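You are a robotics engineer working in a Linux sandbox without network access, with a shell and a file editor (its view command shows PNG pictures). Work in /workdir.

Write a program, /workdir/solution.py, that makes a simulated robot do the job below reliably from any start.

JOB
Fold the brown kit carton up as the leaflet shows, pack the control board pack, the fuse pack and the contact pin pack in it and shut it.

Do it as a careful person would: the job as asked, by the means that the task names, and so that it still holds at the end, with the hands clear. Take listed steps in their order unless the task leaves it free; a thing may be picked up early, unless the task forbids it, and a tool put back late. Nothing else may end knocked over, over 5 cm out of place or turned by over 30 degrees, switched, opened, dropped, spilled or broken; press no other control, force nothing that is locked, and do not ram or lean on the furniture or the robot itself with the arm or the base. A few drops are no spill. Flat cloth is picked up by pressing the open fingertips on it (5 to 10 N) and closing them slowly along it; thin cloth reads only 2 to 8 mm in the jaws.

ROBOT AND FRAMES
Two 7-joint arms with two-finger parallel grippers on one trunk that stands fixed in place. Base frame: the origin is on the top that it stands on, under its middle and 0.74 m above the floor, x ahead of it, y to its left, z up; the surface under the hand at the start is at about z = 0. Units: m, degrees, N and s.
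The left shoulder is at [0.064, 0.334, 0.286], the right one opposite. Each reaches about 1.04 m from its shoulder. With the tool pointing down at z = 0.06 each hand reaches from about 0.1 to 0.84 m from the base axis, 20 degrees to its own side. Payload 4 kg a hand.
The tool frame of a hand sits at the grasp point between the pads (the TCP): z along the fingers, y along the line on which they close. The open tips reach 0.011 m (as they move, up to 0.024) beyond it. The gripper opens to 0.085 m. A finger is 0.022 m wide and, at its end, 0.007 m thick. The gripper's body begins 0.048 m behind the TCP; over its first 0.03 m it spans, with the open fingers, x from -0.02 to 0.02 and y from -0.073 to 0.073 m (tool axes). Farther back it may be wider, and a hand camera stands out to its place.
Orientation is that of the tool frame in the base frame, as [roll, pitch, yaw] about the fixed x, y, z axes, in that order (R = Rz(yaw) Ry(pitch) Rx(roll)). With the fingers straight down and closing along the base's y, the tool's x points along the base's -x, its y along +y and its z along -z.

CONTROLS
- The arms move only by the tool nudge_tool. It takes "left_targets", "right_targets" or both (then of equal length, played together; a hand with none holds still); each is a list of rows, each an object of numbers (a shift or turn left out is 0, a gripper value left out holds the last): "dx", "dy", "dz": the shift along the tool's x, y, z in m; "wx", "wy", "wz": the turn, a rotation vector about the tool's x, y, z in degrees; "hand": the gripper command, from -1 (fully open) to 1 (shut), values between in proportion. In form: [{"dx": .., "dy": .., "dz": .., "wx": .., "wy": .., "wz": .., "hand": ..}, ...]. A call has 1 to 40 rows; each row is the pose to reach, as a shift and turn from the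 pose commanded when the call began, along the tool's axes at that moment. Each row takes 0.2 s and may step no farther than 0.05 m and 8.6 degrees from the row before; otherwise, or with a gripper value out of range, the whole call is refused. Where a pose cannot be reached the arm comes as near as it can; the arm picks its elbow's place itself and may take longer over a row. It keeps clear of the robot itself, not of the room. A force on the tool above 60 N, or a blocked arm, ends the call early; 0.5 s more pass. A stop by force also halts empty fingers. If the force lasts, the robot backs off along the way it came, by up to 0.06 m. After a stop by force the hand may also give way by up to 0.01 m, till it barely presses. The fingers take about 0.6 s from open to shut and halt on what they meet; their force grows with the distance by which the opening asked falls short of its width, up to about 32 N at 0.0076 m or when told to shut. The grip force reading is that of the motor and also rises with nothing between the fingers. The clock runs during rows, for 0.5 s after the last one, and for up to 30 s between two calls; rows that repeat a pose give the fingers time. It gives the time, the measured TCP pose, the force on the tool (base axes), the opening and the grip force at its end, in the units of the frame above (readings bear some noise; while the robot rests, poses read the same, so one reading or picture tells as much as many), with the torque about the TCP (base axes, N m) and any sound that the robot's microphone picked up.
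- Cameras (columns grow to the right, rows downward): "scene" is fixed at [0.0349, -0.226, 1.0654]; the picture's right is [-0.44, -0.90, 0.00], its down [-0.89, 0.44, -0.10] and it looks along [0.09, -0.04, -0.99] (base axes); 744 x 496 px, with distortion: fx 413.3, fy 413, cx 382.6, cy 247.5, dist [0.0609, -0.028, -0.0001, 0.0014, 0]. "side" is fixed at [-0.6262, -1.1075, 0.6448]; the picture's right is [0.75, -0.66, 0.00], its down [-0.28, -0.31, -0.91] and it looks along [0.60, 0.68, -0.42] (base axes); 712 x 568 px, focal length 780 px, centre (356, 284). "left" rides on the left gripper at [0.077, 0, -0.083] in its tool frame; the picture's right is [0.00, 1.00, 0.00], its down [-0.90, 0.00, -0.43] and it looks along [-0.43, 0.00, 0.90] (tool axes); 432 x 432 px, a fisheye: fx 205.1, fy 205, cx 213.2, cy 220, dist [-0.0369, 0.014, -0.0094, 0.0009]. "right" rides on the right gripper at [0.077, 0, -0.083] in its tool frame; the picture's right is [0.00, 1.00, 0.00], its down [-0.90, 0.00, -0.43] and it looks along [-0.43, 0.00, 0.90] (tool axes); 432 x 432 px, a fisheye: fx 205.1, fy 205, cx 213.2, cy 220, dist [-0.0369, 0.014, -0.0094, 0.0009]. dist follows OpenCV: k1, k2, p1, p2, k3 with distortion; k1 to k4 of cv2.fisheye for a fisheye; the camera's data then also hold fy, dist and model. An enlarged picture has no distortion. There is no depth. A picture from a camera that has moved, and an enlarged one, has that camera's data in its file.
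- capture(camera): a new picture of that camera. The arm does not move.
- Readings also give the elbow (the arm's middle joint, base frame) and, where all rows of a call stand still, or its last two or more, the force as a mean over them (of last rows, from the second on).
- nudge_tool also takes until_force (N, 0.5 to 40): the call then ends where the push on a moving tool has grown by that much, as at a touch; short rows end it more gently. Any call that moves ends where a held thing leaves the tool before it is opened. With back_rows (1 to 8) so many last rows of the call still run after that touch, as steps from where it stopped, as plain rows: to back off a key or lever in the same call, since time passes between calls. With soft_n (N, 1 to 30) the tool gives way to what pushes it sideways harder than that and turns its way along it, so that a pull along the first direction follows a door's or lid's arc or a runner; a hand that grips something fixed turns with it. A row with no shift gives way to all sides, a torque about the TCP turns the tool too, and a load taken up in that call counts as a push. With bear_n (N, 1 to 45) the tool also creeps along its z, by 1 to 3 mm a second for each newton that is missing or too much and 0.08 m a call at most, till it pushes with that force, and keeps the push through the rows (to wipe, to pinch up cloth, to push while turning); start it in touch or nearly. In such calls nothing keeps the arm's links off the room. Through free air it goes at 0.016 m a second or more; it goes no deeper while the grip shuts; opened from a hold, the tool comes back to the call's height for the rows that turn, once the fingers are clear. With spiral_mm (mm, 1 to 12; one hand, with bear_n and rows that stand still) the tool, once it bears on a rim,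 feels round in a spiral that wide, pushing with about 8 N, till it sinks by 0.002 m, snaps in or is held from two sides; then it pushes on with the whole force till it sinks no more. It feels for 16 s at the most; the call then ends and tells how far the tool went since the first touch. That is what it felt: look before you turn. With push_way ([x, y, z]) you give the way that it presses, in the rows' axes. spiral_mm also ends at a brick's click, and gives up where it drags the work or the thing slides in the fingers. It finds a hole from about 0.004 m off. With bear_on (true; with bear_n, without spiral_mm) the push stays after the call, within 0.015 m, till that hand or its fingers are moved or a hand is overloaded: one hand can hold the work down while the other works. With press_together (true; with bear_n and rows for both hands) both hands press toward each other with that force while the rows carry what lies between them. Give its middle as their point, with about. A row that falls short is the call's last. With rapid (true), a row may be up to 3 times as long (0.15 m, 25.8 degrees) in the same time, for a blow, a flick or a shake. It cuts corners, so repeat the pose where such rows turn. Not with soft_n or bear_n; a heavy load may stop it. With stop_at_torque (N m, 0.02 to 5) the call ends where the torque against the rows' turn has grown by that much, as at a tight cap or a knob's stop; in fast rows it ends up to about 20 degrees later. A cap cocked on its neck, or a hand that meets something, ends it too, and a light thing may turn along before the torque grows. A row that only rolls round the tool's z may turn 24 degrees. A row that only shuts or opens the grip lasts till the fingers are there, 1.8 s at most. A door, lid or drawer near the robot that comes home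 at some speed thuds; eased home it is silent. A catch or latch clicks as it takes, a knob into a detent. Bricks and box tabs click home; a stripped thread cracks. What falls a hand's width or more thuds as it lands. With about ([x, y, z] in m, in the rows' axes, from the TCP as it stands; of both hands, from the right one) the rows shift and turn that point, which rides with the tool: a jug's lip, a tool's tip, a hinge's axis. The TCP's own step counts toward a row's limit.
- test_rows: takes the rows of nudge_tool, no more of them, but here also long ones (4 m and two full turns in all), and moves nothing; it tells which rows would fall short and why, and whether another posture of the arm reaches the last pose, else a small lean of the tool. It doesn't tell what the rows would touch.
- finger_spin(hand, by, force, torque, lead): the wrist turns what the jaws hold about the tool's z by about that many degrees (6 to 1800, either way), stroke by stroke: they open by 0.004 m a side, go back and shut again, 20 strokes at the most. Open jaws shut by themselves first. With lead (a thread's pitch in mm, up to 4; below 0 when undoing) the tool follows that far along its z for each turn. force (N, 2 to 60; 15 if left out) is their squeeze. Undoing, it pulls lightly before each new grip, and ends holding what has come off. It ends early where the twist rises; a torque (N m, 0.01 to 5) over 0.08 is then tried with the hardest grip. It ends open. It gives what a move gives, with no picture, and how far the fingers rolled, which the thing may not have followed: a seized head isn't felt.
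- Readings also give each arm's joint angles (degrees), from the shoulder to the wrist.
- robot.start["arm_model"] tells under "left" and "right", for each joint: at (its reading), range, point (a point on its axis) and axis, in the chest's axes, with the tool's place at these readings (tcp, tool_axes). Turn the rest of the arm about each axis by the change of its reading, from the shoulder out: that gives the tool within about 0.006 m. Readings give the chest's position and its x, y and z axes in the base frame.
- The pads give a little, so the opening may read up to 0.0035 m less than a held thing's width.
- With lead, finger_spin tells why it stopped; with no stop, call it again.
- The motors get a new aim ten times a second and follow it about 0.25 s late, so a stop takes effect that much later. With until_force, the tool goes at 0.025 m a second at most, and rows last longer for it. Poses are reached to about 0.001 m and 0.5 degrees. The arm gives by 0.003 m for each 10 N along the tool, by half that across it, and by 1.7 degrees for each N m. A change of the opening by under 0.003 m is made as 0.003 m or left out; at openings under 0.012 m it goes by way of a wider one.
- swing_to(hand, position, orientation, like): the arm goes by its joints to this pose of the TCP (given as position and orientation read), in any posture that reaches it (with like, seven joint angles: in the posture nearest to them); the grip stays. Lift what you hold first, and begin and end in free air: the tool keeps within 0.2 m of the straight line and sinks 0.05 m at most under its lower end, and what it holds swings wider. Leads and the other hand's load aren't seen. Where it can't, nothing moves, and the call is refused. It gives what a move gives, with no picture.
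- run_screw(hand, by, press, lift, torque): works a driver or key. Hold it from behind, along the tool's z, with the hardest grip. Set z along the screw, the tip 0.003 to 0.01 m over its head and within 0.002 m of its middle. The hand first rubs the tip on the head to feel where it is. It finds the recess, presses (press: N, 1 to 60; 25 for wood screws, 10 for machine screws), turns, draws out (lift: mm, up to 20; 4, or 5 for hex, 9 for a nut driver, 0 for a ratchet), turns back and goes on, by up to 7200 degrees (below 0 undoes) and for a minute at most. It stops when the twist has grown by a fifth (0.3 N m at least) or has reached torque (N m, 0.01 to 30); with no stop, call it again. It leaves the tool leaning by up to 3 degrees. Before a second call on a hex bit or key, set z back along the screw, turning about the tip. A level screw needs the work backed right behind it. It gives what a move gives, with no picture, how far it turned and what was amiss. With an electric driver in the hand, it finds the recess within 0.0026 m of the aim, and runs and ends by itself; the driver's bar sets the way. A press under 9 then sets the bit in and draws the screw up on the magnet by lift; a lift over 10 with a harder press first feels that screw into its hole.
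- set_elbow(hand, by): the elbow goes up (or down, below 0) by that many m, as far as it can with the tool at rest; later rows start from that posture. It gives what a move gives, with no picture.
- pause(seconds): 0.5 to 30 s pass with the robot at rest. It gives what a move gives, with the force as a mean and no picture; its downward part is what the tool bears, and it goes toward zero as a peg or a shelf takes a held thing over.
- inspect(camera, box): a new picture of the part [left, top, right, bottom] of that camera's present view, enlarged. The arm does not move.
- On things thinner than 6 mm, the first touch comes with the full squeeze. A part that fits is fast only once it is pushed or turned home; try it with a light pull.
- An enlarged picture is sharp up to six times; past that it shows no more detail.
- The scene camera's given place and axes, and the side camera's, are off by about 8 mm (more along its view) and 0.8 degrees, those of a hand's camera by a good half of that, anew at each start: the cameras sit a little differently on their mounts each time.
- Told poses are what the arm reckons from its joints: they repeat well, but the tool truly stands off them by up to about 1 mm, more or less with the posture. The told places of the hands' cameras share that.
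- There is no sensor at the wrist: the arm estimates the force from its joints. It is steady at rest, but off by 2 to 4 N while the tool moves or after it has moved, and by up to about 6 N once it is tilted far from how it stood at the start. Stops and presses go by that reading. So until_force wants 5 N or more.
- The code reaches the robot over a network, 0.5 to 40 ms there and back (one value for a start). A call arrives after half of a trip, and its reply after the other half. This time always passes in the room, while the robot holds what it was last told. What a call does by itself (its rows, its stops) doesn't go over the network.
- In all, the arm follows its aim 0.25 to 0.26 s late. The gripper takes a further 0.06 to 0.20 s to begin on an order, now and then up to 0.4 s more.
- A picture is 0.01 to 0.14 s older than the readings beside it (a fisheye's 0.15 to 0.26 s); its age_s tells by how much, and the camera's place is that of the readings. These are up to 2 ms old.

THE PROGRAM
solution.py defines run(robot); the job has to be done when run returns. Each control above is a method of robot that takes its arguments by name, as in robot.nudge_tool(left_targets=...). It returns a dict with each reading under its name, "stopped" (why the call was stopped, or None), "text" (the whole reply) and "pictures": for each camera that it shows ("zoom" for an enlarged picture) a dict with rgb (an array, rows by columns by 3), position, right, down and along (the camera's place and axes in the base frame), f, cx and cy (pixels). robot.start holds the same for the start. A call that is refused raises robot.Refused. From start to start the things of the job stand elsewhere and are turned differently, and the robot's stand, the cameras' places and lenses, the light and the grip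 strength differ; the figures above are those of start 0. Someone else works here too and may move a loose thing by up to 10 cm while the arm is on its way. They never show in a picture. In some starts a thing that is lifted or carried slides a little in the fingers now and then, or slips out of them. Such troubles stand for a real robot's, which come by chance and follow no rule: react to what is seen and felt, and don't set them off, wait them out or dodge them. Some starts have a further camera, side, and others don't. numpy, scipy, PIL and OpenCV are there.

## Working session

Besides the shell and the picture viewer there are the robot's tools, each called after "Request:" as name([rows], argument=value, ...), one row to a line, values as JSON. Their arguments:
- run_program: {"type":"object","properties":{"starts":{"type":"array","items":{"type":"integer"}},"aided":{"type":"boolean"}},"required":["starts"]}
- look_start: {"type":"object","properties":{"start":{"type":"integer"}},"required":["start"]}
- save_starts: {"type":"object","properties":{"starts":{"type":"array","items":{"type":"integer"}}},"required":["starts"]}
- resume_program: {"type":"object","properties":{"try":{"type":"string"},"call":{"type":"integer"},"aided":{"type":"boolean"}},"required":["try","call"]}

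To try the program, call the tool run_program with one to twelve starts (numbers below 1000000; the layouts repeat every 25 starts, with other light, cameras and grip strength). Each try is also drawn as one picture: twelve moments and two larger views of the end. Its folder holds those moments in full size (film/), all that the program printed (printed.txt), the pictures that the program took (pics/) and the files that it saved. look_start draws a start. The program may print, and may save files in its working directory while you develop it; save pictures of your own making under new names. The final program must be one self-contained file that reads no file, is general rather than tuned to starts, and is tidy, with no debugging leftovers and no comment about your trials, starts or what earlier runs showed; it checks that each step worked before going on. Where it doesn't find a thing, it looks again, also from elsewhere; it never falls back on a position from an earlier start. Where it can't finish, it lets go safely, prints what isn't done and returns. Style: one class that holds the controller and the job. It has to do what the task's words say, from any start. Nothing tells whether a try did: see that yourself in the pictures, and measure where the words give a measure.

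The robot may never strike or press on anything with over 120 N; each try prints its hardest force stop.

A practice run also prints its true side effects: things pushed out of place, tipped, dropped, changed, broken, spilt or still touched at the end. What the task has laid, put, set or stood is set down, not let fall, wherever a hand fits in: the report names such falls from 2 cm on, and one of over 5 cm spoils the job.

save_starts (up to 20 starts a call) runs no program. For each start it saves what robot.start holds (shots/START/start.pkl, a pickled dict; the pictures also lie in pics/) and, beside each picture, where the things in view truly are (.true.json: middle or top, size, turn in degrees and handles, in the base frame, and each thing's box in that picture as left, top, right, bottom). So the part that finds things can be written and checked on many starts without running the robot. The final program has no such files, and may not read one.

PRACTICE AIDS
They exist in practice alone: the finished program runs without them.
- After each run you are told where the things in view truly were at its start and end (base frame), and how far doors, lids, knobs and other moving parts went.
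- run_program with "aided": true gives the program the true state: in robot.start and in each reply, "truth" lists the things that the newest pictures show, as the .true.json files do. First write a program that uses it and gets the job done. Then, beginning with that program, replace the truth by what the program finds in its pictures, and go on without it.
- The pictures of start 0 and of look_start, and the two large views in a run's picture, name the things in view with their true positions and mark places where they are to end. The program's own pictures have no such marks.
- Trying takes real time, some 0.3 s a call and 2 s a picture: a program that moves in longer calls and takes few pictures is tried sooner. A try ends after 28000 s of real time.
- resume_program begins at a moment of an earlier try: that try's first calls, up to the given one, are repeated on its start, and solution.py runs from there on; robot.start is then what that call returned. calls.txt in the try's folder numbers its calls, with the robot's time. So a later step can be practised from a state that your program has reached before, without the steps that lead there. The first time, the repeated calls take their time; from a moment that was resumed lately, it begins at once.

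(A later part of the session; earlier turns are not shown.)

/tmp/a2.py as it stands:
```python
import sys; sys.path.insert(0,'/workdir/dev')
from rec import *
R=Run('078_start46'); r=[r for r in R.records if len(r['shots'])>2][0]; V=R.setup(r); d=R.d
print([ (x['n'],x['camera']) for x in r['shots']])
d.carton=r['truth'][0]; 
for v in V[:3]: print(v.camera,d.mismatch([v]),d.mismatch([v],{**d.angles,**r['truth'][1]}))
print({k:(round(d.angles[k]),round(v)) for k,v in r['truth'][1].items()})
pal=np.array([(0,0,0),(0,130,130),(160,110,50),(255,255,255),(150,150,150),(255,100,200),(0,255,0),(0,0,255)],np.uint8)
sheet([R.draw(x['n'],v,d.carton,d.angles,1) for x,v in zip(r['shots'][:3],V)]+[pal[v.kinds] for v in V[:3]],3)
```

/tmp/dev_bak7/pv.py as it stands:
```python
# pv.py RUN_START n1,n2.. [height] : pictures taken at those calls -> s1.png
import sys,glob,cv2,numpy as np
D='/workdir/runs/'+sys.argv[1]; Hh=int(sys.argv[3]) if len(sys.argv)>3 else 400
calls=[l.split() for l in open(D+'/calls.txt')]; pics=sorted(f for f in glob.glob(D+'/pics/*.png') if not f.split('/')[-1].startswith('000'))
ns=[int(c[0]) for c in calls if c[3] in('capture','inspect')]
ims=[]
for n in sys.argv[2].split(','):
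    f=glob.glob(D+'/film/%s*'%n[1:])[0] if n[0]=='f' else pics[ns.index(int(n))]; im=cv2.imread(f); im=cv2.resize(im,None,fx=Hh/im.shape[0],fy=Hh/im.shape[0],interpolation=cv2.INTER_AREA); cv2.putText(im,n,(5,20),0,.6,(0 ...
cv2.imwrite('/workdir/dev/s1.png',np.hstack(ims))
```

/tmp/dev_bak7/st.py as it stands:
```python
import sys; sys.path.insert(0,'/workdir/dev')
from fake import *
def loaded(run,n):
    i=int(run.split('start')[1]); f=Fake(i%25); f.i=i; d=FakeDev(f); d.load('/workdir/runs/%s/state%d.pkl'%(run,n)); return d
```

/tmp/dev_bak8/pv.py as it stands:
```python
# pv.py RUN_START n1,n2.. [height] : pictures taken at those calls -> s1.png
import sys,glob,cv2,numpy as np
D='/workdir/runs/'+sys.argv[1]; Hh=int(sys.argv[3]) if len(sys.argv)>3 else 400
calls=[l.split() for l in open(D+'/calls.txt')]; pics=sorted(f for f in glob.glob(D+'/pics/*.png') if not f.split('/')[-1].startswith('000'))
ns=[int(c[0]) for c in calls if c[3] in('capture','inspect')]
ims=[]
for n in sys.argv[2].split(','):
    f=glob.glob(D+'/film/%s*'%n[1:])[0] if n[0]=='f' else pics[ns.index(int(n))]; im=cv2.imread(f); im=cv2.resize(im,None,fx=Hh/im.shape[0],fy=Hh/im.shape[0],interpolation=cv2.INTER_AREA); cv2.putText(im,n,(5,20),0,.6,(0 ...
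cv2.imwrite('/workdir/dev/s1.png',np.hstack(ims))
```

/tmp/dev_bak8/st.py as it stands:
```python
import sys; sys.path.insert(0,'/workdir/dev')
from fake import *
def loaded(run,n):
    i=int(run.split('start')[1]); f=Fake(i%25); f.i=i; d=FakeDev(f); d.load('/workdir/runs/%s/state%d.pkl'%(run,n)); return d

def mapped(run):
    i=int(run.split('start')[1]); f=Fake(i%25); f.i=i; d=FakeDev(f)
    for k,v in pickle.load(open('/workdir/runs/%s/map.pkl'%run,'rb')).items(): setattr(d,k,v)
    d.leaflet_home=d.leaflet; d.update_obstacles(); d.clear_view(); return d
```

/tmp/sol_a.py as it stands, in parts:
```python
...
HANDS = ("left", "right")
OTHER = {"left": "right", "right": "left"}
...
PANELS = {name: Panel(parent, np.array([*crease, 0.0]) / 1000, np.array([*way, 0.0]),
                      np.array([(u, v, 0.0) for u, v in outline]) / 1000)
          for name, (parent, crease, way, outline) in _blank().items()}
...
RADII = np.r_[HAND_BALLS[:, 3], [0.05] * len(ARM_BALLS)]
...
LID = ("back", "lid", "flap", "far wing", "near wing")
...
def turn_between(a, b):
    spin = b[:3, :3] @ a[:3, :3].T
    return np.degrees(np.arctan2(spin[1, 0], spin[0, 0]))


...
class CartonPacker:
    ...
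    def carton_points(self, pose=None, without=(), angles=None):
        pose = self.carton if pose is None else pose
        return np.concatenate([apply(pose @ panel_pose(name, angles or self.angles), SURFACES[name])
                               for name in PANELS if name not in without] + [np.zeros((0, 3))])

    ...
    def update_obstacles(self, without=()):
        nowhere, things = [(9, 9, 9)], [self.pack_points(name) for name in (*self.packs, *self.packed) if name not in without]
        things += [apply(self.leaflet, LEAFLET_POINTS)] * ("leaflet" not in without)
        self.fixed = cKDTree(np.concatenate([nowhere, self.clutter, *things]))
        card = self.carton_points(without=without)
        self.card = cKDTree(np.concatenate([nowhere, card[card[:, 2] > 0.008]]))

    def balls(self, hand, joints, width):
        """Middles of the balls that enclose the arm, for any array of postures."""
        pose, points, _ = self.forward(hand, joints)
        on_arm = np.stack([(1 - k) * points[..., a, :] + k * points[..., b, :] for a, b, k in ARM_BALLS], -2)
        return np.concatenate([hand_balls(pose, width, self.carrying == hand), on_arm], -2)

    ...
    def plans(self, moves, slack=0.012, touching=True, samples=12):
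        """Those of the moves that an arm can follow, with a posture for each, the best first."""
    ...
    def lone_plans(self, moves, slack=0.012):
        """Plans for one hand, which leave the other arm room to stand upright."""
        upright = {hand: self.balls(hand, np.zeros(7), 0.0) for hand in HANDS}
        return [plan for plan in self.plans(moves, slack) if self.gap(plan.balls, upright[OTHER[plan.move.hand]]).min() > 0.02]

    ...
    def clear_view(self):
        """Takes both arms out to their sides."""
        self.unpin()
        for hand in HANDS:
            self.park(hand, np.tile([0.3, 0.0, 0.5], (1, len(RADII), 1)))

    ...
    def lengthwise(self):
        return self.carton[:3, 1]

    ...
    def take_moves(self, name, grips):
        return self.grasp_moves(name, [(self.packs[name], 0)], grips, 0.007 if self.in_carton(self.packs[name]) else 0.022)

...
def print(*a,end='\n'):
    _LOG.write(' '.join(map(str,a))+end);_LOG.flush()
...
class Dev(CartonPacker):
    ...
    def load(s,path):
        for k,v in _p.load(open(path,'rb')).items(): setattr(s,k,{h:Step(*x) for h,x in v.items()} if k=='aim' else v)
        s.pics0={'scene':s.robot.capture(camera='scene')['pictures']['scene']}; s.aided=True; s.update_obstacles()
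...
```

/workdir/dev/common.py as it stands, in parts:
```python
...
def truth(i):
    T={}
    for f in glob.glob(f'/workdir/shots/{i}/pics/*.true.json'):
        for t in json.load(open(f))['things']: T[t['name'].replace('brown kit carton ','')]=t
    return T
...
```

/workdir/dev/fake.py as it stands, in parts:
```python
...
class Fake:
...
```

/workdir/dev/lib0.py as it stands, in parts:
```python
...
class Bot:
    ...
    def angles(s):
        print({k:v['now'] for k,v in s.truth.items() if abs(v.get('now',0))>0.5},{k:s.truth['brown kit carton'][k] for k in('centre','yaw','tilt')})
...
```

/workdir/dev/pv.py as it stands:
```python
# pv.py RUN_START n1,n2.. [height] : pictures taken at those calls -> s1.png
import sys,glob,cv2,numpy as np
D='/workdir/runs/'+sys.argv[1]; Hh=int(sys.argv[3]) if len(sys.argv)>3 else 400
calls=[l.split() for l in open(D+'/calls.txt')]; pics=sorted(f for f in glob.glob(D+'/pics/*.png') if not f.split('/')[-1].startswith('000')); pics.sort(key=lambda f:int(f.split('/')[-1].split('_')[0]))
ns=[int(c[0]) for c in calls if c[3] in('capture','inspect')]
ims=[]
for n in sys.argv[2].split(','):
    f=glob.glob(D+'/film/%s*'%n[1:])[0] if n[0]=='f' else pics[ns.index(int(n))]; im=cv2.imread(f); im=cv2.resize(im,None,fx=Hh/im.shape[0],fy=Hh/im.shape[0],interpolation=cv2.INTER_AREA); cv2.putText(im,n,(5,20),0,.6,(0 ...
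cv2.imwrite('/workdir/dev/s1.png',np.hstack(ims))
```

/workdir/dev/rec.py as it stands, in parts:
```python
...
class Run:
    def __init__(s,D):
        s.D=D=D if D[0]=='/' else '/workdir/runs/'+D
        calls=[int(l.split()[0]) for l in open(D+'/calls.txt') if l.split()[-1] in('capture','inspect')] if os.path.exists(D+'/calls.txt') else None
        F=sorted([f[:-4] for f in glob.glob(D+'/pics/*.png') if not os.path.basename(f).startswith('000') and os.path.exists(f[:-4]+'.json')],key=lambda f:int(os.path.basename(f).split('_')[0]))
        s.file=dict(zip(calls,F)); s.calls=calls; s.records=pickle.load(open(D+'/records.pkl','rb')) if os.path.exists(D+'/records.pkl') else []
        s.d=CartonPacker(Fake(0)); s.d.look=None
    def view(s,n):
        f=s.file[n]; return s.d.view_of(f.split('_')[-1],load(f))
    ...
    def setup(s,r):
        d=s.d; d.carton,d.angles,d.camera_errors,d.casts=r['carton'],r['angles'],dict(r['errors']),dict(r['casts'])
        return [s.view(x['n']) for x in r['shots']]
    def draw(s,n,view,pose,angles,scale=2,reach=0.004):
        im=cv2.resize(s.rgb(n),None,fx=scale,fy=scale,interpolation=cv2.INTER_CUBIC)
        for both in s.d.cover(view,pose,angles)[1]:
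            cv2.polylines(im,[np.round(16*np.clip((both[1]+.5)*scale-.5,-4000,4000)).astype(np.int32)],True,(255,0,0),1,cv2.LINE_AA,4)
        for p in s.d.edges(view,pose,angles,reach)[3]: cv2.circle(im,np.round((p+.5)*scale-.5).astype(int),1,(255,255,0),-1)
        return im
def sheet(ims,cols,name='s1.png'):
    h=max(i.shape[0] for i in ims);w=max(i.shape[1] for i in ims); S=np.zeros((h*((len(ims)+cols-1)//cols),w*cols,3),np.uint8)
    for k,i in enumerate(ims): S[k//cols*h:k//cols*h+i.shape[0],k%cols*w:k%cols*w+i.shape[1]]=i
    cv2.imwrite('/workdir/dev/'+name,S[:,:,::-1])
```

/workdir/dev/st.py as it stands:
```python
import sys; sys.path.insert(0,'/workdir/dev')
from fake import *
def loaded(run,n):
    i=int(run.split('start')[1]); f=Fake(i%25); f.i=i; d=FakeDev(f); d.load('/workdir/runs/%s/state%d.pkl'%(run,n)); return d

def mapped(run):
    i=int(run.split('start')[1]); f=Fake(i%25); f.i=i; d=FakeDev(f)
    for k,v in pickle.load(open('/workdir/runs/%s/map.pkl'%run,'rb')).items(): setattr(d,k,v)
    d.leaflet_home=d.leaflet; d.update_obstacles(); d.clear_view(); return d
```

View /workdir/dev/s1.png

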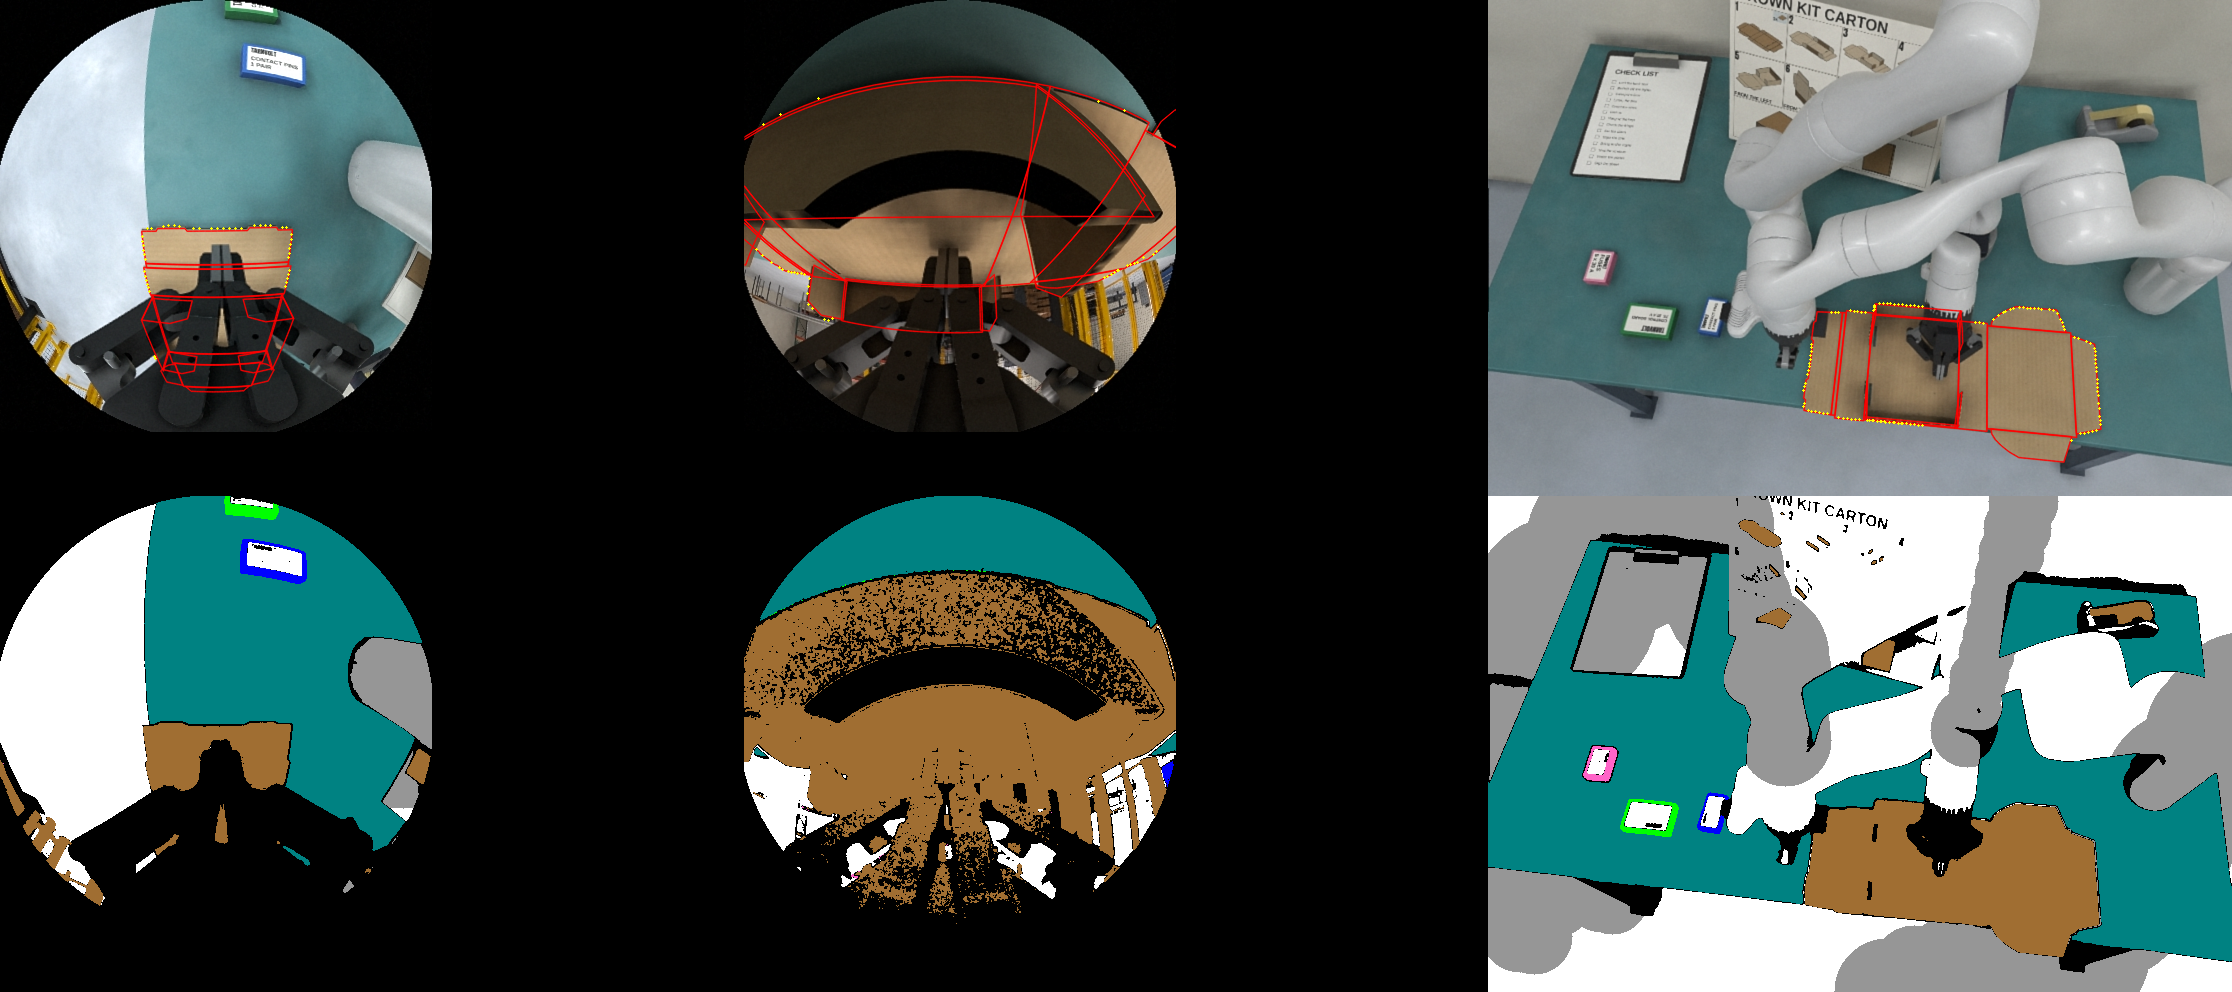

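```bash
cd /workdir/dev; export OMP_NUM_THREADS=1 OPENBLAS_NUM_THREADS=1; sed -i "s/len(r\['shots'\])>2/len(r['shots'])>4/" /tmp/a2.py; python3 /tmp/a2.py; python3 - <<'E'
import cv2
a=cv2.imread('s1.png'); import numpy as np
a=np.hstack([a[:,:432],a[:,744:744+432],a[:,1488:]]); cv2.imwrite('s1.png',a)
E
```

```text
[(561, 'left'), (563, 'right'), (565, 'scene'), (572, 'scene'), (574, 'left'), (576, 'right')]
left 0.0012566968714862094 0.0012028493036121608
right 0.19407903429148576 0.19436301192531621
scene 0.0012199786161913027 0.001220191333975049
{'front': (90, 90), 'rim': (81, 89), 'inner': (95, 90), 'back': (0, 0), 'lid': (0, 0), 'flap': (56, 54), 'far side': (90, 89), 'far front ear': (90, 91), 'far back ear': (83, 67), 'far wing': (95, 94), 'near side': (89, 89), 'near front ear': (90, 91), 'near wing': (96, 96)}
```

View /workdir/dev/s1.png

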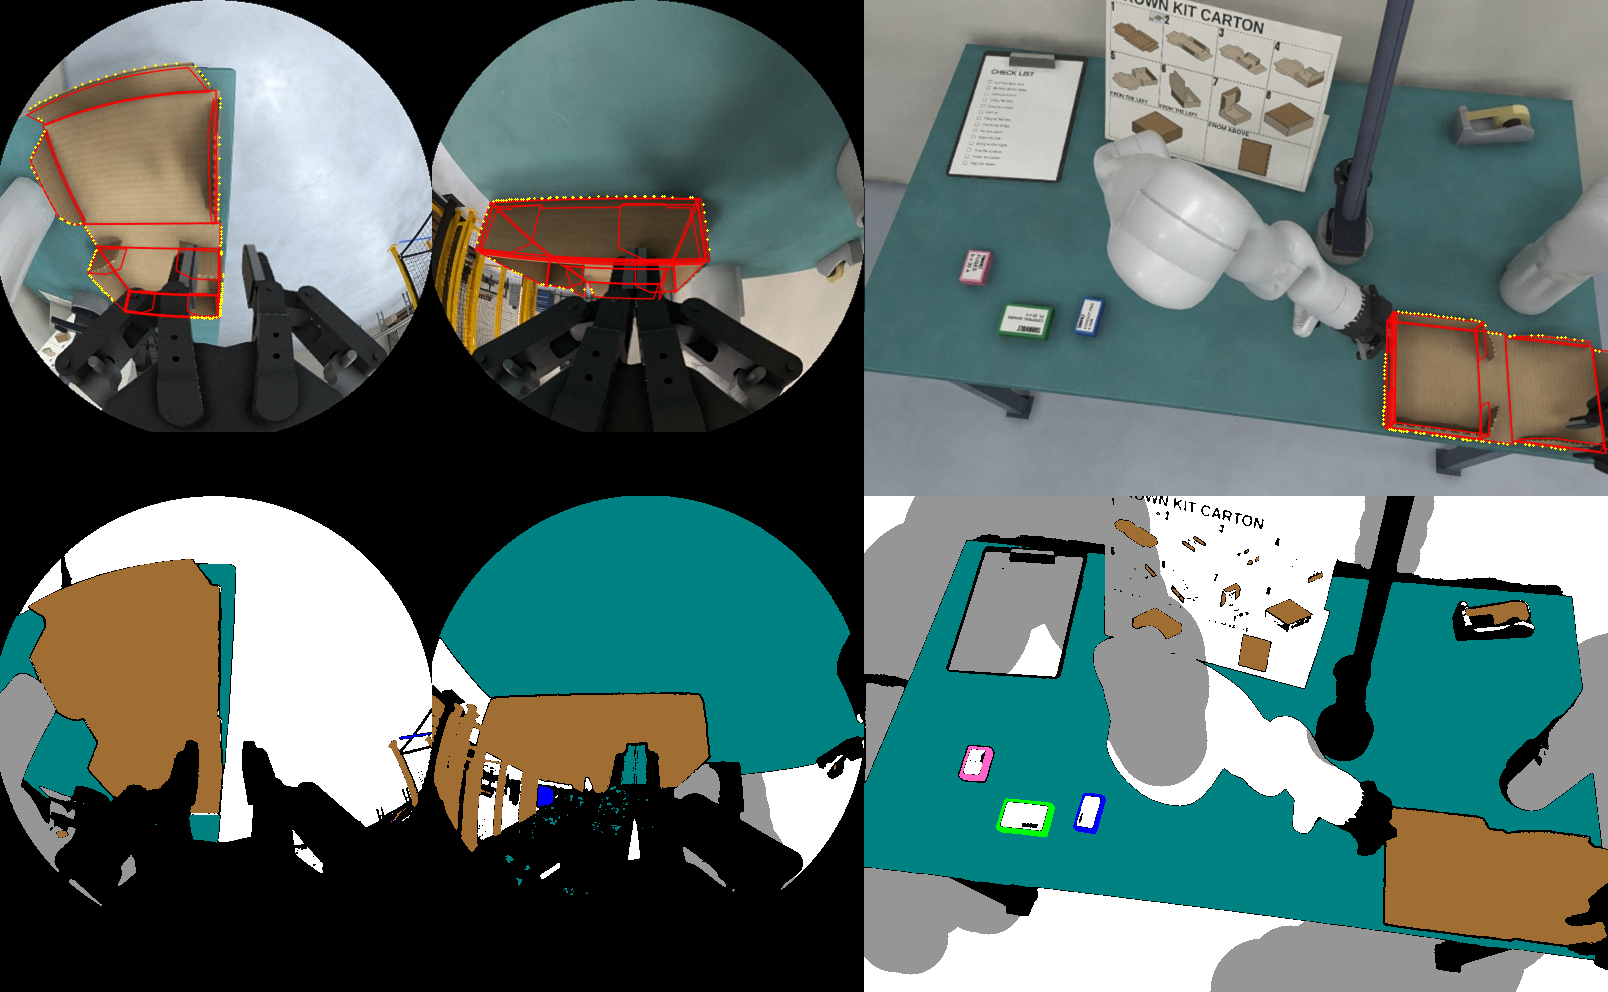

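```bash
cd /workdir/dev; export OMP_NUM_THREADS=1 OPENBLAS_NUM_THREADS=1; cat > /tmp/a3.py <<'E'
import sys; sys.path.insert(0,'/workdir/dev')
from rec import *
R=Run('078_start31'); r=[r for r in R.records if r['n']>830][0]; V=R.setup(r); d=R.d
print(r['n'],{k:round(v) for k,v in r['truth'][1].items() if k in LID},{k:round(d.angles[k]) for k in LID})
r0=[r for r in R.records if r['n']>790][0];print(r0['n'],{k:round(v) for k,v in r0['truth'][1].items() if k in LID})
ims=[R.draw(n,R.view(n),d.carton,d.angles,2) for n in (826,843,841)]
ims[0]=ims[0][250:990,600:1400]
sheet(ims,3)
print(r['shots'][0]['joints'])
E
python3 /tmp/a3.py
```

```text
839 {'back': 36, 'lid': -17, 'far wing': 91} {'back': 37, 'lid': -4, 'flap': 45, 'far wing': 96, 'near wing': 99}
796 {'back': 36, 'near wing': 96}
{'left': [16.8, 9.9, 2.4, 85.2, -0.6, 84.8, -151.7], 'right': [18.6, 14.5, -19.0, 135.5, -21.5, 22.2, -109.1]}
```

View /workdir/dev/s1.png

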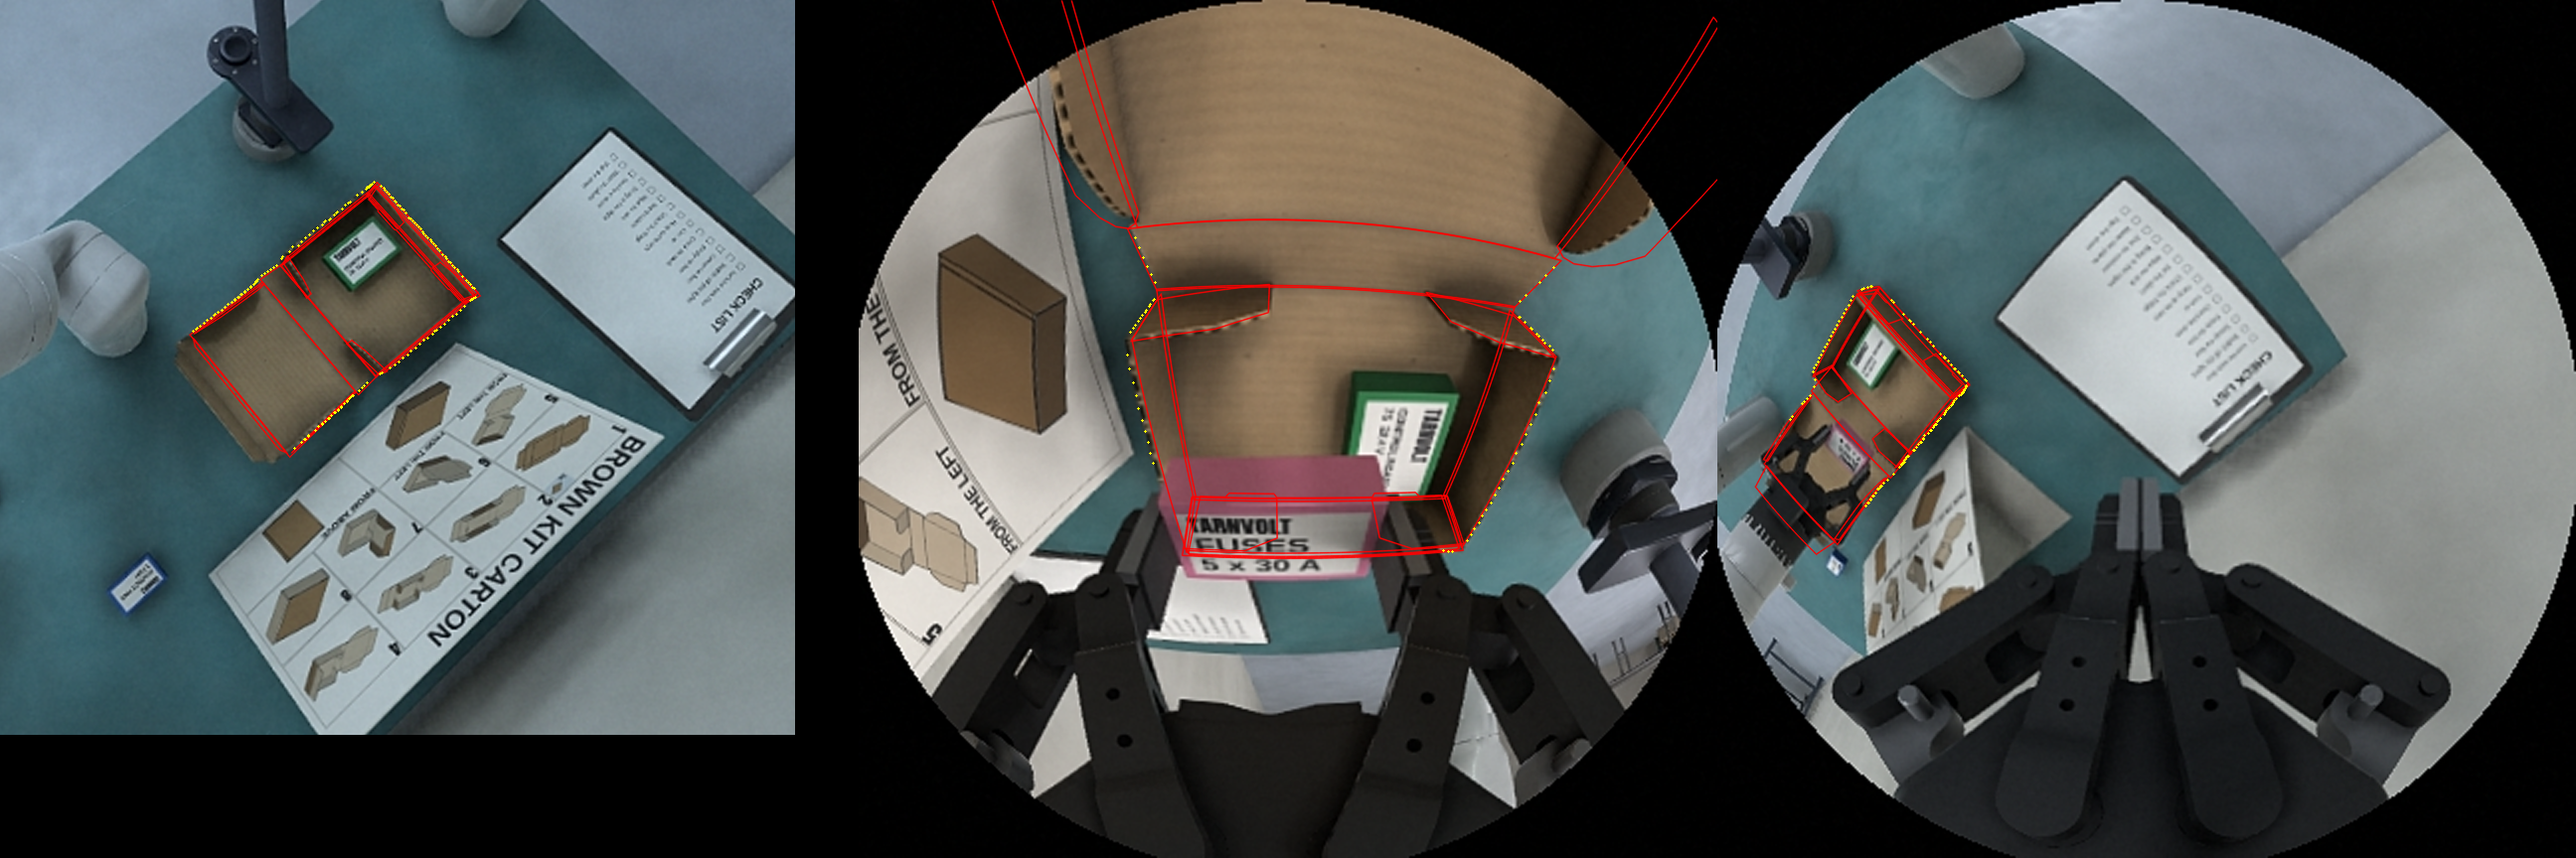

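```bash
cd /workdir/dev; export OMP_NUM_THREADS=1 OPENBLAS_NUM_THREADS=1; awk '$1>=747 && $1<=776 {printf "%s:%s:%s ", $1,$2,substr($4,1,5)}' ../runs/078_start31/calls.txt; cat > /tmp/a3.py <<'E'
import sys; sys.path.insert(0,'/workdir/dev')
from rec import *
R=Run('078_start31'); d=R.d; ims=[]
for r in R.records:
    if 745<r['n']<800:
        V=R.setup(r); print(r['n'],{k:round(v) for k,v in r['truth'][1].items() if k in LID},{k:round(r['got'][1][k]) for k in LID},r['shots'][0]['joints'])
        if r['n']>760: ims+=[R.draw(x['n'],v,*r['got'],1) for x,v in zip(r['shots'],V)]
sheet(ims,len(ims))
E
python3 /tmp/a3.py; grep -h "== back\|'back': (" ../runs/07[78]_start*/log.txt | cut -c1-150 | awk '{$1="";$2="";$3="";print}' | sed 's/track.*err [^{]*//' | paste - - | head -40
```

```text
747:1183.4:captu 748:1186.9:nudge 749:1188.3:swing 750:1193.2:swing 751:1197.9:swing 752:1199.3:swing 753:1200.3:nudge 754:1201.3:pause 755:1201.3:captu 756:1202.4:pause 757:1202.4:captu 758:1203.7:nudge 759:1205.2:nudge 760:1206.1:nudge 761:1207.2:pause 762:1207.2:captu 763:1208.2:pause 764:1208.2:captu 765:1209.8:nudge 766:1211.0:nudge 767:1214.5:nudge 768:1220.0:pause 769:1220.7:nudge 770:1222.1:nudge 771:1223.8:nudge 772:1224.8:pause 773:1224.8:captu 774:1225.8:pause 775:1225.9:captu 776:1228.5:nudge 753 {'lid': 0, 'far wing': 95} {'back': 0, 'lid': 0, 'flap': 45, 'far wing': 96, 'near wing': 98} {'left': [68.4, 23.7, 0.1, 119.0, -0.2, 37.2, -155.5], 'right': [-13.1, 22.0, -42.4, 132.4, 27.0, 34.2, 37.3]}
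760 {'lid': 0, 'far wing': 95} {'back': 0, 'lid': 0, 'flap': 45, 'far wing': 96, 'near wing': 99} {'left': [70.3, 35.4, 2.5, 123.3, -4.2, 21.1, -151.7], 'right': [-13.1, 22.0, -42.4, 132.4, 27.0, 34.2, 37.3]}
771 {'back': 36, 'far wing': 91} {'back': 37, 'lid': -4, 'flap': 45, 'far wing': 96, 'near wing': 99} {'left': [70.3, 35.4, 2.5, 123.3, -4.3, 21.1, -151.7], 'right': [46.3, 48.1, -24.0, 83.4, 29.8, 95.2, 8.9]}
796 {'back': 36, 'near wing': 96} {'back': 37, 'lid': -4, 'flap': 45, 'far wing': 96, 'near wing': 99} {'left': [16.7, 9.9, 2.4, 85.2, -0.6, 84.8, -151.7], 'right': [62.4, 19.1, -1.6, 122.9, 0.8, 37.9, 23.6]}
   == back r -0.0 -0.3 u c1.7 pin -0.04,-0.08 0.0 0.6 u c0.8	   {'back': (40, 38), 'far wing': (97, 90)}
   moved7 [ 0.232 -0.158] 2 err [-1.7 0. ] -0.6 {'back': (88, 88), 'lid': (90, 94), 'flap': (91, 85)}	   == back l 0.0 0.0 u c2.0 pin -0.05,-0.04 0.0 0.3 u c1.4
   {'back': (40, 38), 'far wing': (97, 90)}	   {'back': (92, 89), 'lid': (87, 93), 'flap': (91, 87)}
   == back r 0.0 0.0 u c1.6 pin -0.05,-0.04 0.0 0.0 u c1.3	   {'back': (29, 36), 'far wing': (97, 90)}
   moved6 [0.224 0.006] 2 err [-0.6 -0.1] 0.2 {'back': (88, 88), 'lid': (89, 94), 'flap': (91, 86), 'far wing': (95, 90)}	   == back l 0.0 0.0 u c1.4 pin -0.05,-0.04 0.0 0.0 u c1.3
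   {'back': (34, 36), 'far wing': (96, 90)}	   moved5 [ 0.244 -0.005] -2 err [-1.4 0.4] -0.0 {'back': (89, 88), 'lid': (89, 94), 'flap': (91, 86), 'far wing': (95, 90)}
   == back l 0.0 0.0 u c1.6 pin -0.05,-0.04 0.0 0.0 u c1.3	   {'back': (37, 36)}
   moved5 [ 0.224 -0.002] -2 err [0.2 1.1] -0.2 {'back': (89, 88), 'lid': (89, 94), 'flap': (91, 86)}	   == back r -0.0 0.3 u c3.2 pin 0.04,-0.08 -0.2 0.6 u c-0.0
   {'back': (37, 38)}	   moved6 [ 0.281 -0.034] 1 err [-0.7 0.3] -0.3 {'back': (87, 88), 'lid': (90, 94), 'flap': (91, 86)}
   == back r 0.0 0.0 u c1.6 pin -0.05,-0.04 0.0 0.0 u c1.4	   {'back': (38, 38), 'far wing': (98, 90)}
   moved6 [0.224 0.003] 1 err [-0.7 0.1] -0.0 {'back': (90, 88), 'lid': (89, 94), 'flap': (91, 86)}	   == back l 0.0 0.0 u c1.4 pin -0.05,-0.04 0.0 0.0 u c1.4
   {'back': (33, 36), 'far wing': (97, 91)}	   moved7 [ 0.245 -0.007] -1 err [ 0.4 -0.2] -0.2 {'back': (88, 88), 'lid': (88, 94), 'flap': (91, 86)}
   == back l 0.0 -0.3 u c1.5 pin -0.04,-0.08 -0.0 0.6 u c0.5	   {'back': (40, 38), 'far wing': (96, 90)}
   moved5 [0.248 0.157] -0 err [-1.2 0.6] -0.0 {'back': (89, 88), 'lid': (90, 94), 'flap': (91, 86)}	   == back r 0.0 -0.3 u c1.6 pin -0.04,-0.08 -0.0 0.6 u c0.7
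   BADVISION moved18 [ 0.243 -0.178] 1 err [ 1. -2.8] 1.2 {'back': (38, -1), 'lid': (-2, 39), 'far back ear': (85, 70), 'far wing': (96,	   == back r 0.0 0.0 u c3.4 pin -0.04,-0.08 -0.0 0.6 u c0.4
   BADVISION moved17 [ 0.247 -0.198] 3 err [ 1. -1.9] 1.1 {'back': (35, -1), 'lid': (-12, 40)} shots6	   == back r 0.0 0.0 u c4.9 pin -0.04,-0.08 0.0 0.6 u c0.0
   BADVISION moved16 [ 0.25 -0.218] 5 err [-1.5 -0.4] 0.4 {'back': (35, 0), 'lid': (-12, 42)}	   == back r 0.0 0.0 u c4.7
   BADVISION moved20 [ 0.237 -0.208] 12 err [0.6 0.5] 0.7 {'back': (40, 13), 'lid': (5, 45), 'far wing': (91, 83)}	   == back l 0.0 0.4 u c11.6 pin -0.04,-0.08 0.0 0.5 u c-0.5
   {'back': (44, 43), 'lid': (7, 20)}	   {'back': (49, 43), 'lid': (12, 20)}
   moved5 [ 0.236 -0.197] 14 err [-1.7 -1.7] -0.0 {'back': (89, 88), 'lid': (89, 94), 'flap': (91, 86)}	   == back r 0.0 0.0 u c1.9 pin -0.05,-0.04 0.0 0.0 u c1.2
   {'back': (37, 36), 'far wing': (96, 91)}	   {'back': (27, 36), 'lid': (-5, -17)}
   BADVISION moved17 [ 0.238 -0.047] -3 err [ -1.7 -16.8] 0.1 {'front': (70, 90), 'back': (74, 46), 'lid': (-15, 17), 'flap': (58, 70)} s	   {'back': (89, 87), 'lid': (89, 91), 'flap': (91, 88)}
   == back l 0.0 -0.3 u c1.6 pin -0.04,-0.08 -0.0 0.6 u c0.5	   {'back': (40, 38)}
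   moved6 [0.248 0.155] 0 err [-1.4 -0.2] -0.1 {'back': (89, 88), 'lid': (90, 94), 'flap': (91, 86)}	   == back r 0.0 0.0 u c2.5 pin -0.04,-0.08 -0.0 0.5 u c1.2
   moved6 [ 0.234 -0.117] 2 err [-0.7 0.1] 0.0 {'back': (89, 88), 'lid': (90, 94), 'flap': (91, 86), 'far wing': (96, 90)}	   == back r -0.0 0.3 u c1.7 pin -0.05,-0.04 -0.0 0.3 u c1.5
   {'back': (34, 36), 'lid': (-5, -13), 'far wing': (96, 90)}	   moved8 [ 0.232 -0.111] 2 err [-1.6 1.3] -0.0 {'back': (87, 88), 'lid': (92, 94), 'flap': (91, 86)}
   == back l 0.0 0.0 u c1.5 pin -0.05,-0.04 0.0 0.0 u c1.4	   {'back': (39, 38)}
   {'back': (91, 88), 'lid': (87, 94), 'flap': (91, 86)}	   == back l 0.0 0.3 u c2.1 pin 0.04,-0.08 -0.2 0.6 u c0.0
   {'back': (40, 38)}	   == back l 0.0 0.0 u c1.5 pin -0.05,-0.04 0.0 0.0 u c1.4
   {'back': (32, 36), 'far wing': (96, 90)}	   {'back': (89, 87), 'lid': (89, 94), 'flap': (91, 86), 'far wing': (96, 90)}
   == back l 0.0 -0.3 u c1.6 pin -0.04,-0.08 -0.0 0.6 u c0.7	   == back l 0.0 -0.3 u c1.5 pin -0.04,-0.08 -0.0 0.6 u c0.8
   == back l 0.0 -0.3 u c1.5 pin -0.04,-0.08 -0.0 0.6 u c0.8	   == back l 0.0 -0.3 u c1.5 pin -0.04,-0.08 -0.0 0.6 u c0.8
   == back l 0.0 -0.3 u c1.5 pin -0.04,-0.08 -0.0 0.6 u c0.8	   == back l 0.0 -0.3 u c1.5 pin -0.04,-0.08 -0.0 0.6 u c0.8
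   == back r -0.0 0.3 u c1.2 pin 0.04,-0.08 0.0 0.6 u c-0.3	   {'back': (39, 38)}
   moved6 [0.266 0.044] -11 err [0.2 0. ] 0.1 {'back': (88, 88), 'lid': (90, 94), 'flap': (91, 86)}	   == back l 0.0 0.0 u c2.1 pin -0.05,-0.04 0.0 0.3 u c1.4
   {'back': (34, 36)}	   moved7 [0.249 0.074] 0 err [-0.9 -1.2] -0.1 {'back': (87, 88), 'lid': (91, 94), 'flap': (91, 86)}
```

View /workdir/dev/s1.png

```text
read_image /workdir/dev/s1.png failed: ret.returncode=1, ret.stderr=b'convert: the picture is 7440x496 pixels; each side may be at most 4096\n'
```

```bash
cd /workdir/dev; export OMP_NUM_THREADS=1 OPENBLAS_NUM_THREADS=1; cat > /tmp/a3.py <<'E'
import sys; sys.path.insert(0,'/workdir/dev')
from rec import *
d=CartonPacker(Fake(0))
for D in sorted(glob.glob('/workdir/runs/07[78]_start*')):
    Rr=pickle.load(open(D+'/records.pkl','rb'))
    ks=[k for k,r in enumerate(Rr) if 'back' in r['folded']]
    if not ks: continue
    k=ks[0]; r=Rr[k]; p=Rr[k-1]; d.carton=p['got'][0]; d.angles=p['got'][1]
    later={}
    for x in Rr[k:k+4][::-1]:
        if x['folded']==[] or x is r: later.update(x['truth'][1])
    J=r['shots'][0]['joints']; J0=p['shots'][0]['joints']
    pin=min(HANDS,key=lambda h:np.abs(np.subtract(J[h],J0[h])).max()); w=OTHER[pin]
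    fl=p['truth'][1].get('flap',d.angles['flap'])
    out=[]
    for h,back in((pin,94),(w,84),(w,60)):
        P=d.carton_points(angles={**d.angles,'back':back,'lid':0,'flap':fl},without=[n for n in PANELS if n not in('lid','flap')])
        B=d.balls(h,np.radians(J[h]),0.0); g=np.linalg.norm(B[:,None]-P,axis=-1).min(1)-RADII
        out.append('%3.0f@%2d'%(g.min()*1000,g.argmin()))
    print(D[-11:],w[0],'side',int(np.sign(d.lengthwise[1])),out,'flap0',round(fl),{n:round(later.get(n,999)) for n in('back','lid','flap')},np.round(J[w]))
E
python3 /tmp/a3.py
```

```text
077_start27 r side -1 ['120@14', ' 58@ 0', '106@ 0'] flap0 52 {'back': 38, 'lid': 0, 'flap': 999} [  57.   42.    2.  102.   25.   82. -160.]
077_start28 l side 1 [' 55@14', ' 58@14', '106@ 0'] flap0 56 {'back': 38, 'lid': 0, 'flap': 999} [ 50.  52. -19.  84.  32.  99.  10.]Traceback (most recent call last):
  File "/tmp/a3.py", line 5, in <module>
    Rr=pickle.load(open(D+'/records.pkl','rb'))
                   ~~~~^^^^^^^^^^^^^^^^^^^^^^^
FileNotFoundError: [Errno 2] No such file or directory: '/workdir/runs/077_start33/records.pkl'
```

```bash
cd /workdir/dev; export OMP_NUM_THREADS=1 OPENBLAS_NUM_THREADS=1; sed -i "s/    Rr=pickle/    if not os.path.exists(D+'\/records.pkl'): continue\n    Rr=pickle/" /tmp/a3.py; python3 /tmp/a3.py; grep -n "== back\|'back': (" ../runs/078_start29/log.txt | cut -c1-200
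```

```text
077_start27 r side -1 ['120@14', ' 58@ 0', '106@ 0'] flap0 52 {'back': 38, 'lid': 0, 'flap': 999} [  57.   42.    2.  102.   25.   82. -160.]
077_start28 l side 1 [' 55@14', ' 58@14', '106@ 0'] flap0 56 {'back': 38, 'lid': 0, 'flap': 999} [ 50.  52. -19.  84.  32.  99.  10.]
077_start36 r side -1 [' 31@10', ' 42@14', '104@ 0'] flap0 49 {'back': 36, 'lid': -17, 'flap': 999} [ 51.  51. -25.  76.  30.  99.   9.]
077_start37 l side 1 [' 31@10', ' 41@14', '104@ 4'] flap0 50 {'back': 36, 'lid': -13, 'flap': 999} [ 50.  52. -25.  74.  31. 100.  10.]
077_start43 l side 1 [' 29@10', ' 40@14', '104@ 4'] flap0 52 {'back': 36, 'lid': -15, 'flap': 999} [ 51.  51. -26.  77.  31.  99.   9.]
077_start44 r side -1 ['123@14', ' 60@ 0', '107@ 4'] flap0 52 {'back': 38, 'lid': 0, 'flap': 52} [ 59.  56. -31.  85.  25. 104.  -9.]
077_start47 r side -1 [' 29@10', ' 40@14', '104@ 0'] flap0 52 {'back': 38, 'lid': 0, 'flap': 999} [ 51.  51. -26.  77.  30.  99.   8.]
077_start49 l side 1 [' 31@10', ' 41@14', '104@ 4'] flap0 49 {'back': 36, 'lid': -11, 'flap': 999} [ 50.  52. -25.  74.  31. 100.  10.]
078_start26 l side 1 [' 95@13', ' 58@ 4', '106@ 4'] flap0 53 {'back': 38, 'lid': 0, 'flap': 999} [  55.   43.    1.  100.   26.   83. -159.]
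078_start29 r side -1 ['122@14', ' 57@ 0', '106@ 0'] flap0 54 {'back': -1, 'lid': 39, 'flap': 54} [  58.   43.    3.  101.   25.   82. -159.]
078_start31 r side -1 [' 32@10', ' 43@14', '104@ 0'] flap0 45 {'back': 36, 'lid': -17, 'flap': 999} [ 46.  48. -24.  83.  30.  95.   9.]
078_start32 l side 1 [' 96@13', ' 58@ 4', '106@ 4'] flap0 54 {'back': 38, 'lid': 0, 'flap': 999} [  55.   43.    2.   99.   26.   83. -159.]
078_start33 r side -1 ['107@14', ' 58@ 4', '106@ 4'] flap0 52 {'back': 37, 'lid': 0, 'flap': 999} [ 48.  49. -19.  93.  32.  94.   9.]
078_start38 r side -1 [' 29@13', ' 45@14', '105@ 0'] flap0 53 {'back': 36, 'lid': -13, 'flap': 999} [ 46.  42. -18.  98.  30.  86.  12.]
078_start40 l side 1 [' 33@10', ' 43@14', '104@ 4'] flap0 45 {'back': 38, 'lid': 0, 'flap': 999} [ 50.  52. -25.  75.  31. 100.  10.]
078_start42 l side 1 ['122@14', ' 44@14', '105@ 0'] flap0 54 {'back': 38, 'lid': 999, 'flap': 999} [ 69.  47. -18.  86.  15.  95.  -2.]
078_start43 l side 1 [' 31@10', ' 41@14', '104@ 4'] flap0 50 {'back': 36, 'lid': -16, 'flap': 999} [ 51.  52. -24.  76.  31.  99.  10.]
078_start50 r side -1 ['101@13', ' 47@14', '105@ 4'] flap0 45 {'back': 38, 'lid': 2, 'flap': 999} [ 74.  52.  -0.  70.   3. 102.   3.]
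078_start59 l side 1 [' 54@14', ' 59@ 0', '106@ 0'] flap0 54 {'back': 36, 'lid': -10, 'flap': 999} [ 49.  53. -19.  82.  32. 100.  10.]
44:#631 t1023 c92 == back r 0.0 -0.3 u c1.6 pin -0.04,-0.08 -0.0 0.6 u c0.7
47:#676 t1086 c99 BADVISION moved18 [ 0.243 -0.178] 1 err [ 1.  -2.8] 1.2 {'back': (38, -1), 'lid': (-2, 39), 'far back ear': (85, 70), 'far wing': (96, 90), 'near back ear': (85, 70)} shots6
48:#676 t1086 c100 == back r 0.0 0.0 u c3.4 pin -0.04,-0.08 -0.0 0.6 u c0.4
49:#720 t1152 c107 BADVISION moved17 [ 0.247 -0.198] 3 err [ 1.  -1.9] 1.1 {'back': (35, -1), 'lid': (-12, 40)} shots6
51:#720 t1152 c123 == back r 0.0 0.0 u c4.9 pin -0.04,-0.08 0.0 0.6 u c0.0
52:#748 t1209 c124 BADVISION moved16 [ 0.25  -0.218] 5 err [-1.5 -0.4] 0.4 {'back': (35, 0), 'lid': (-12, 42)} 
53:#748 t1209 c126 == back r 0.0 0.0 u c4.7
54:#767 t1246 c126 BADVISION moved20 [ 0.237 -0.208] 12 err [0.6 0.5] 0.7 {'back': (40, 13), 'lid': (5, 45), 'far wing': (91, 83)} 
56:#767 t1246 c171 == back l 0.0 0.4 u c11.6 pin -0.04,-0.08 0.0 0.5 u c-0.5
57:#802 t1323 c173  track [ 0.238 -0.206] 13 err [ 0.6 -0.6] 0.0 {'back': (44, 43), 'lid': (7, 20)} 
58:#827 t1363 c174  track [ 0.238 -0.206] 13 err [-0.2  0.7] 0.2 {'back': (49, 43), 'lid': (12, 20)} 
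79:#936 t1514 c178  moved5 [ 0.236 -0.197] 14 err [-1.7 -1.7] -0.0 {'back': (89, 88), 'lid': (89, 94), 'flap': (91, 86)} 
```

```bash
cd /workdir/dev; export OMP_NUM_THREADS=1 OPENBLAS_NUM_THREADS=1; grep -v "==\| track " ../runs/078_start42/log.txt | cut -c1-160 | head -30; cat > /tmp/a4.py <<'E'
import sys; sys.path.insert(0,'/workdir/dev')
from st import *
m=pickle.load(open('/workdir/runs/078_start42/map.pkl','rb')); print({k:(p[:2,3].round(3),round(turn_between(np.eye(4),p))) for k,p in m['packs'].items()},m['carton'][:2,3])
d=loaded('078_start42',558); d.clear_view(); print({k:(p[:2,3].round(3),round(turn_between(np.eye(4),p))) for k,p in d.packs.items()},d.leaflet[:2,3],turn_between(np.eye(4),d.leaflet))
name='fuse pack'
for wo in((name,),(name,'leaflet'),(name,*PANELS)):
    d.update_obstacles(without=wo)
    M=d.take_moves(name,product(HANDS,(0,1),(1,-1),(0,-16,16,-32,32,-44,44)))
    P=d.plans(M,0.008); L=d.lone_plans(M,0.008)
    print(len(wo),[(p.move.tag[0],round(p.cost,1)) for p in P][:8],len(L))
print([ (n,np.round(t['centre'],3)) for n,t in truth(17).items() if 'pack' in n])
E
python3 /tmp/a4.py; python3 pv.py 078_start42 f00,f11 480
```

```text
#47 t96 c15  survey [ 0.057 -0.159] -14 err [-0.7 -1.2] -0.2  shots13
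#47 t96 c17 station far side [ 0.24  -0.075] 0 
#69 t135 c17 aside board [ 0.26 -0.51]
  pack err pin right [1.3 3.1] -0.8
#85 t158 c18 aside pin [ 0.14 -0.6 ]
#100 t183 c18  moved14 [ 0.216 -0.082] -6 err [-1.  -1.2] -0.2  
#114 t197 c19  moved6 [ 0.234 -0.075] -3 err [-1.2  0.4] -0.1  
#226 t386 c33 station near front ear [ 0.255 -0.075] 0 
  #387 nudge_tool ['heard: click, click']
#489 t825 c59 station back [0.24  0.005] 0 
#506 t854 c59  moved5 [0.245 0.003] 1 err [ 0.2 -1.4] -0.1  
#558 t932 c64 packed board [-34. -13.]
Stopped, since no hand can set the fuse pack aside. Not done: packing the fuse pack, packing the contact pin pack, shutting the carton, putting the leaflet back
#559 t934 c65 END
{'control board pack': (array([0.148, 0.221]), 136), 'fuse pack': (array([-0.004,  0.251]), 10), 'contact pin pack': (array([ 0.213, -0.362]), 164)} [ 0.0567 -0.1598]
{'fuse pack': (array([-0.004,  0.251]), 10), 'contact pin pack': (array([ 0.141, -0.599]), 90)} [-0.0859 -0.0071] 176.43750000000003
1 [] 0
2 [(('left', 1, 1, -44), np.float64(4.3)), (('left', 1, 1, -44), np.float64(4.3)), (('right', 1, -1, 44), np.float64(4.5)), (('right', 1, 1, -44), np.float64(4.5)), (('left', 1, 1, -44), np.float64(4.5)), (('left', 1, -1, 44), np.float64(4.5)), (('right', 1, 1, -32), np.float64(4.8)), (('left', 1, 1, -32), np.float64(5.6))] 11
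16 [] 0
[('control board pack', array([0.149, 0.223, 0.01 ])), ('fuse pack', array([-0.004,  0.254,  0.009])), ('contact pin pack', array([ 0.214, -0.361,  0.009]))]
```

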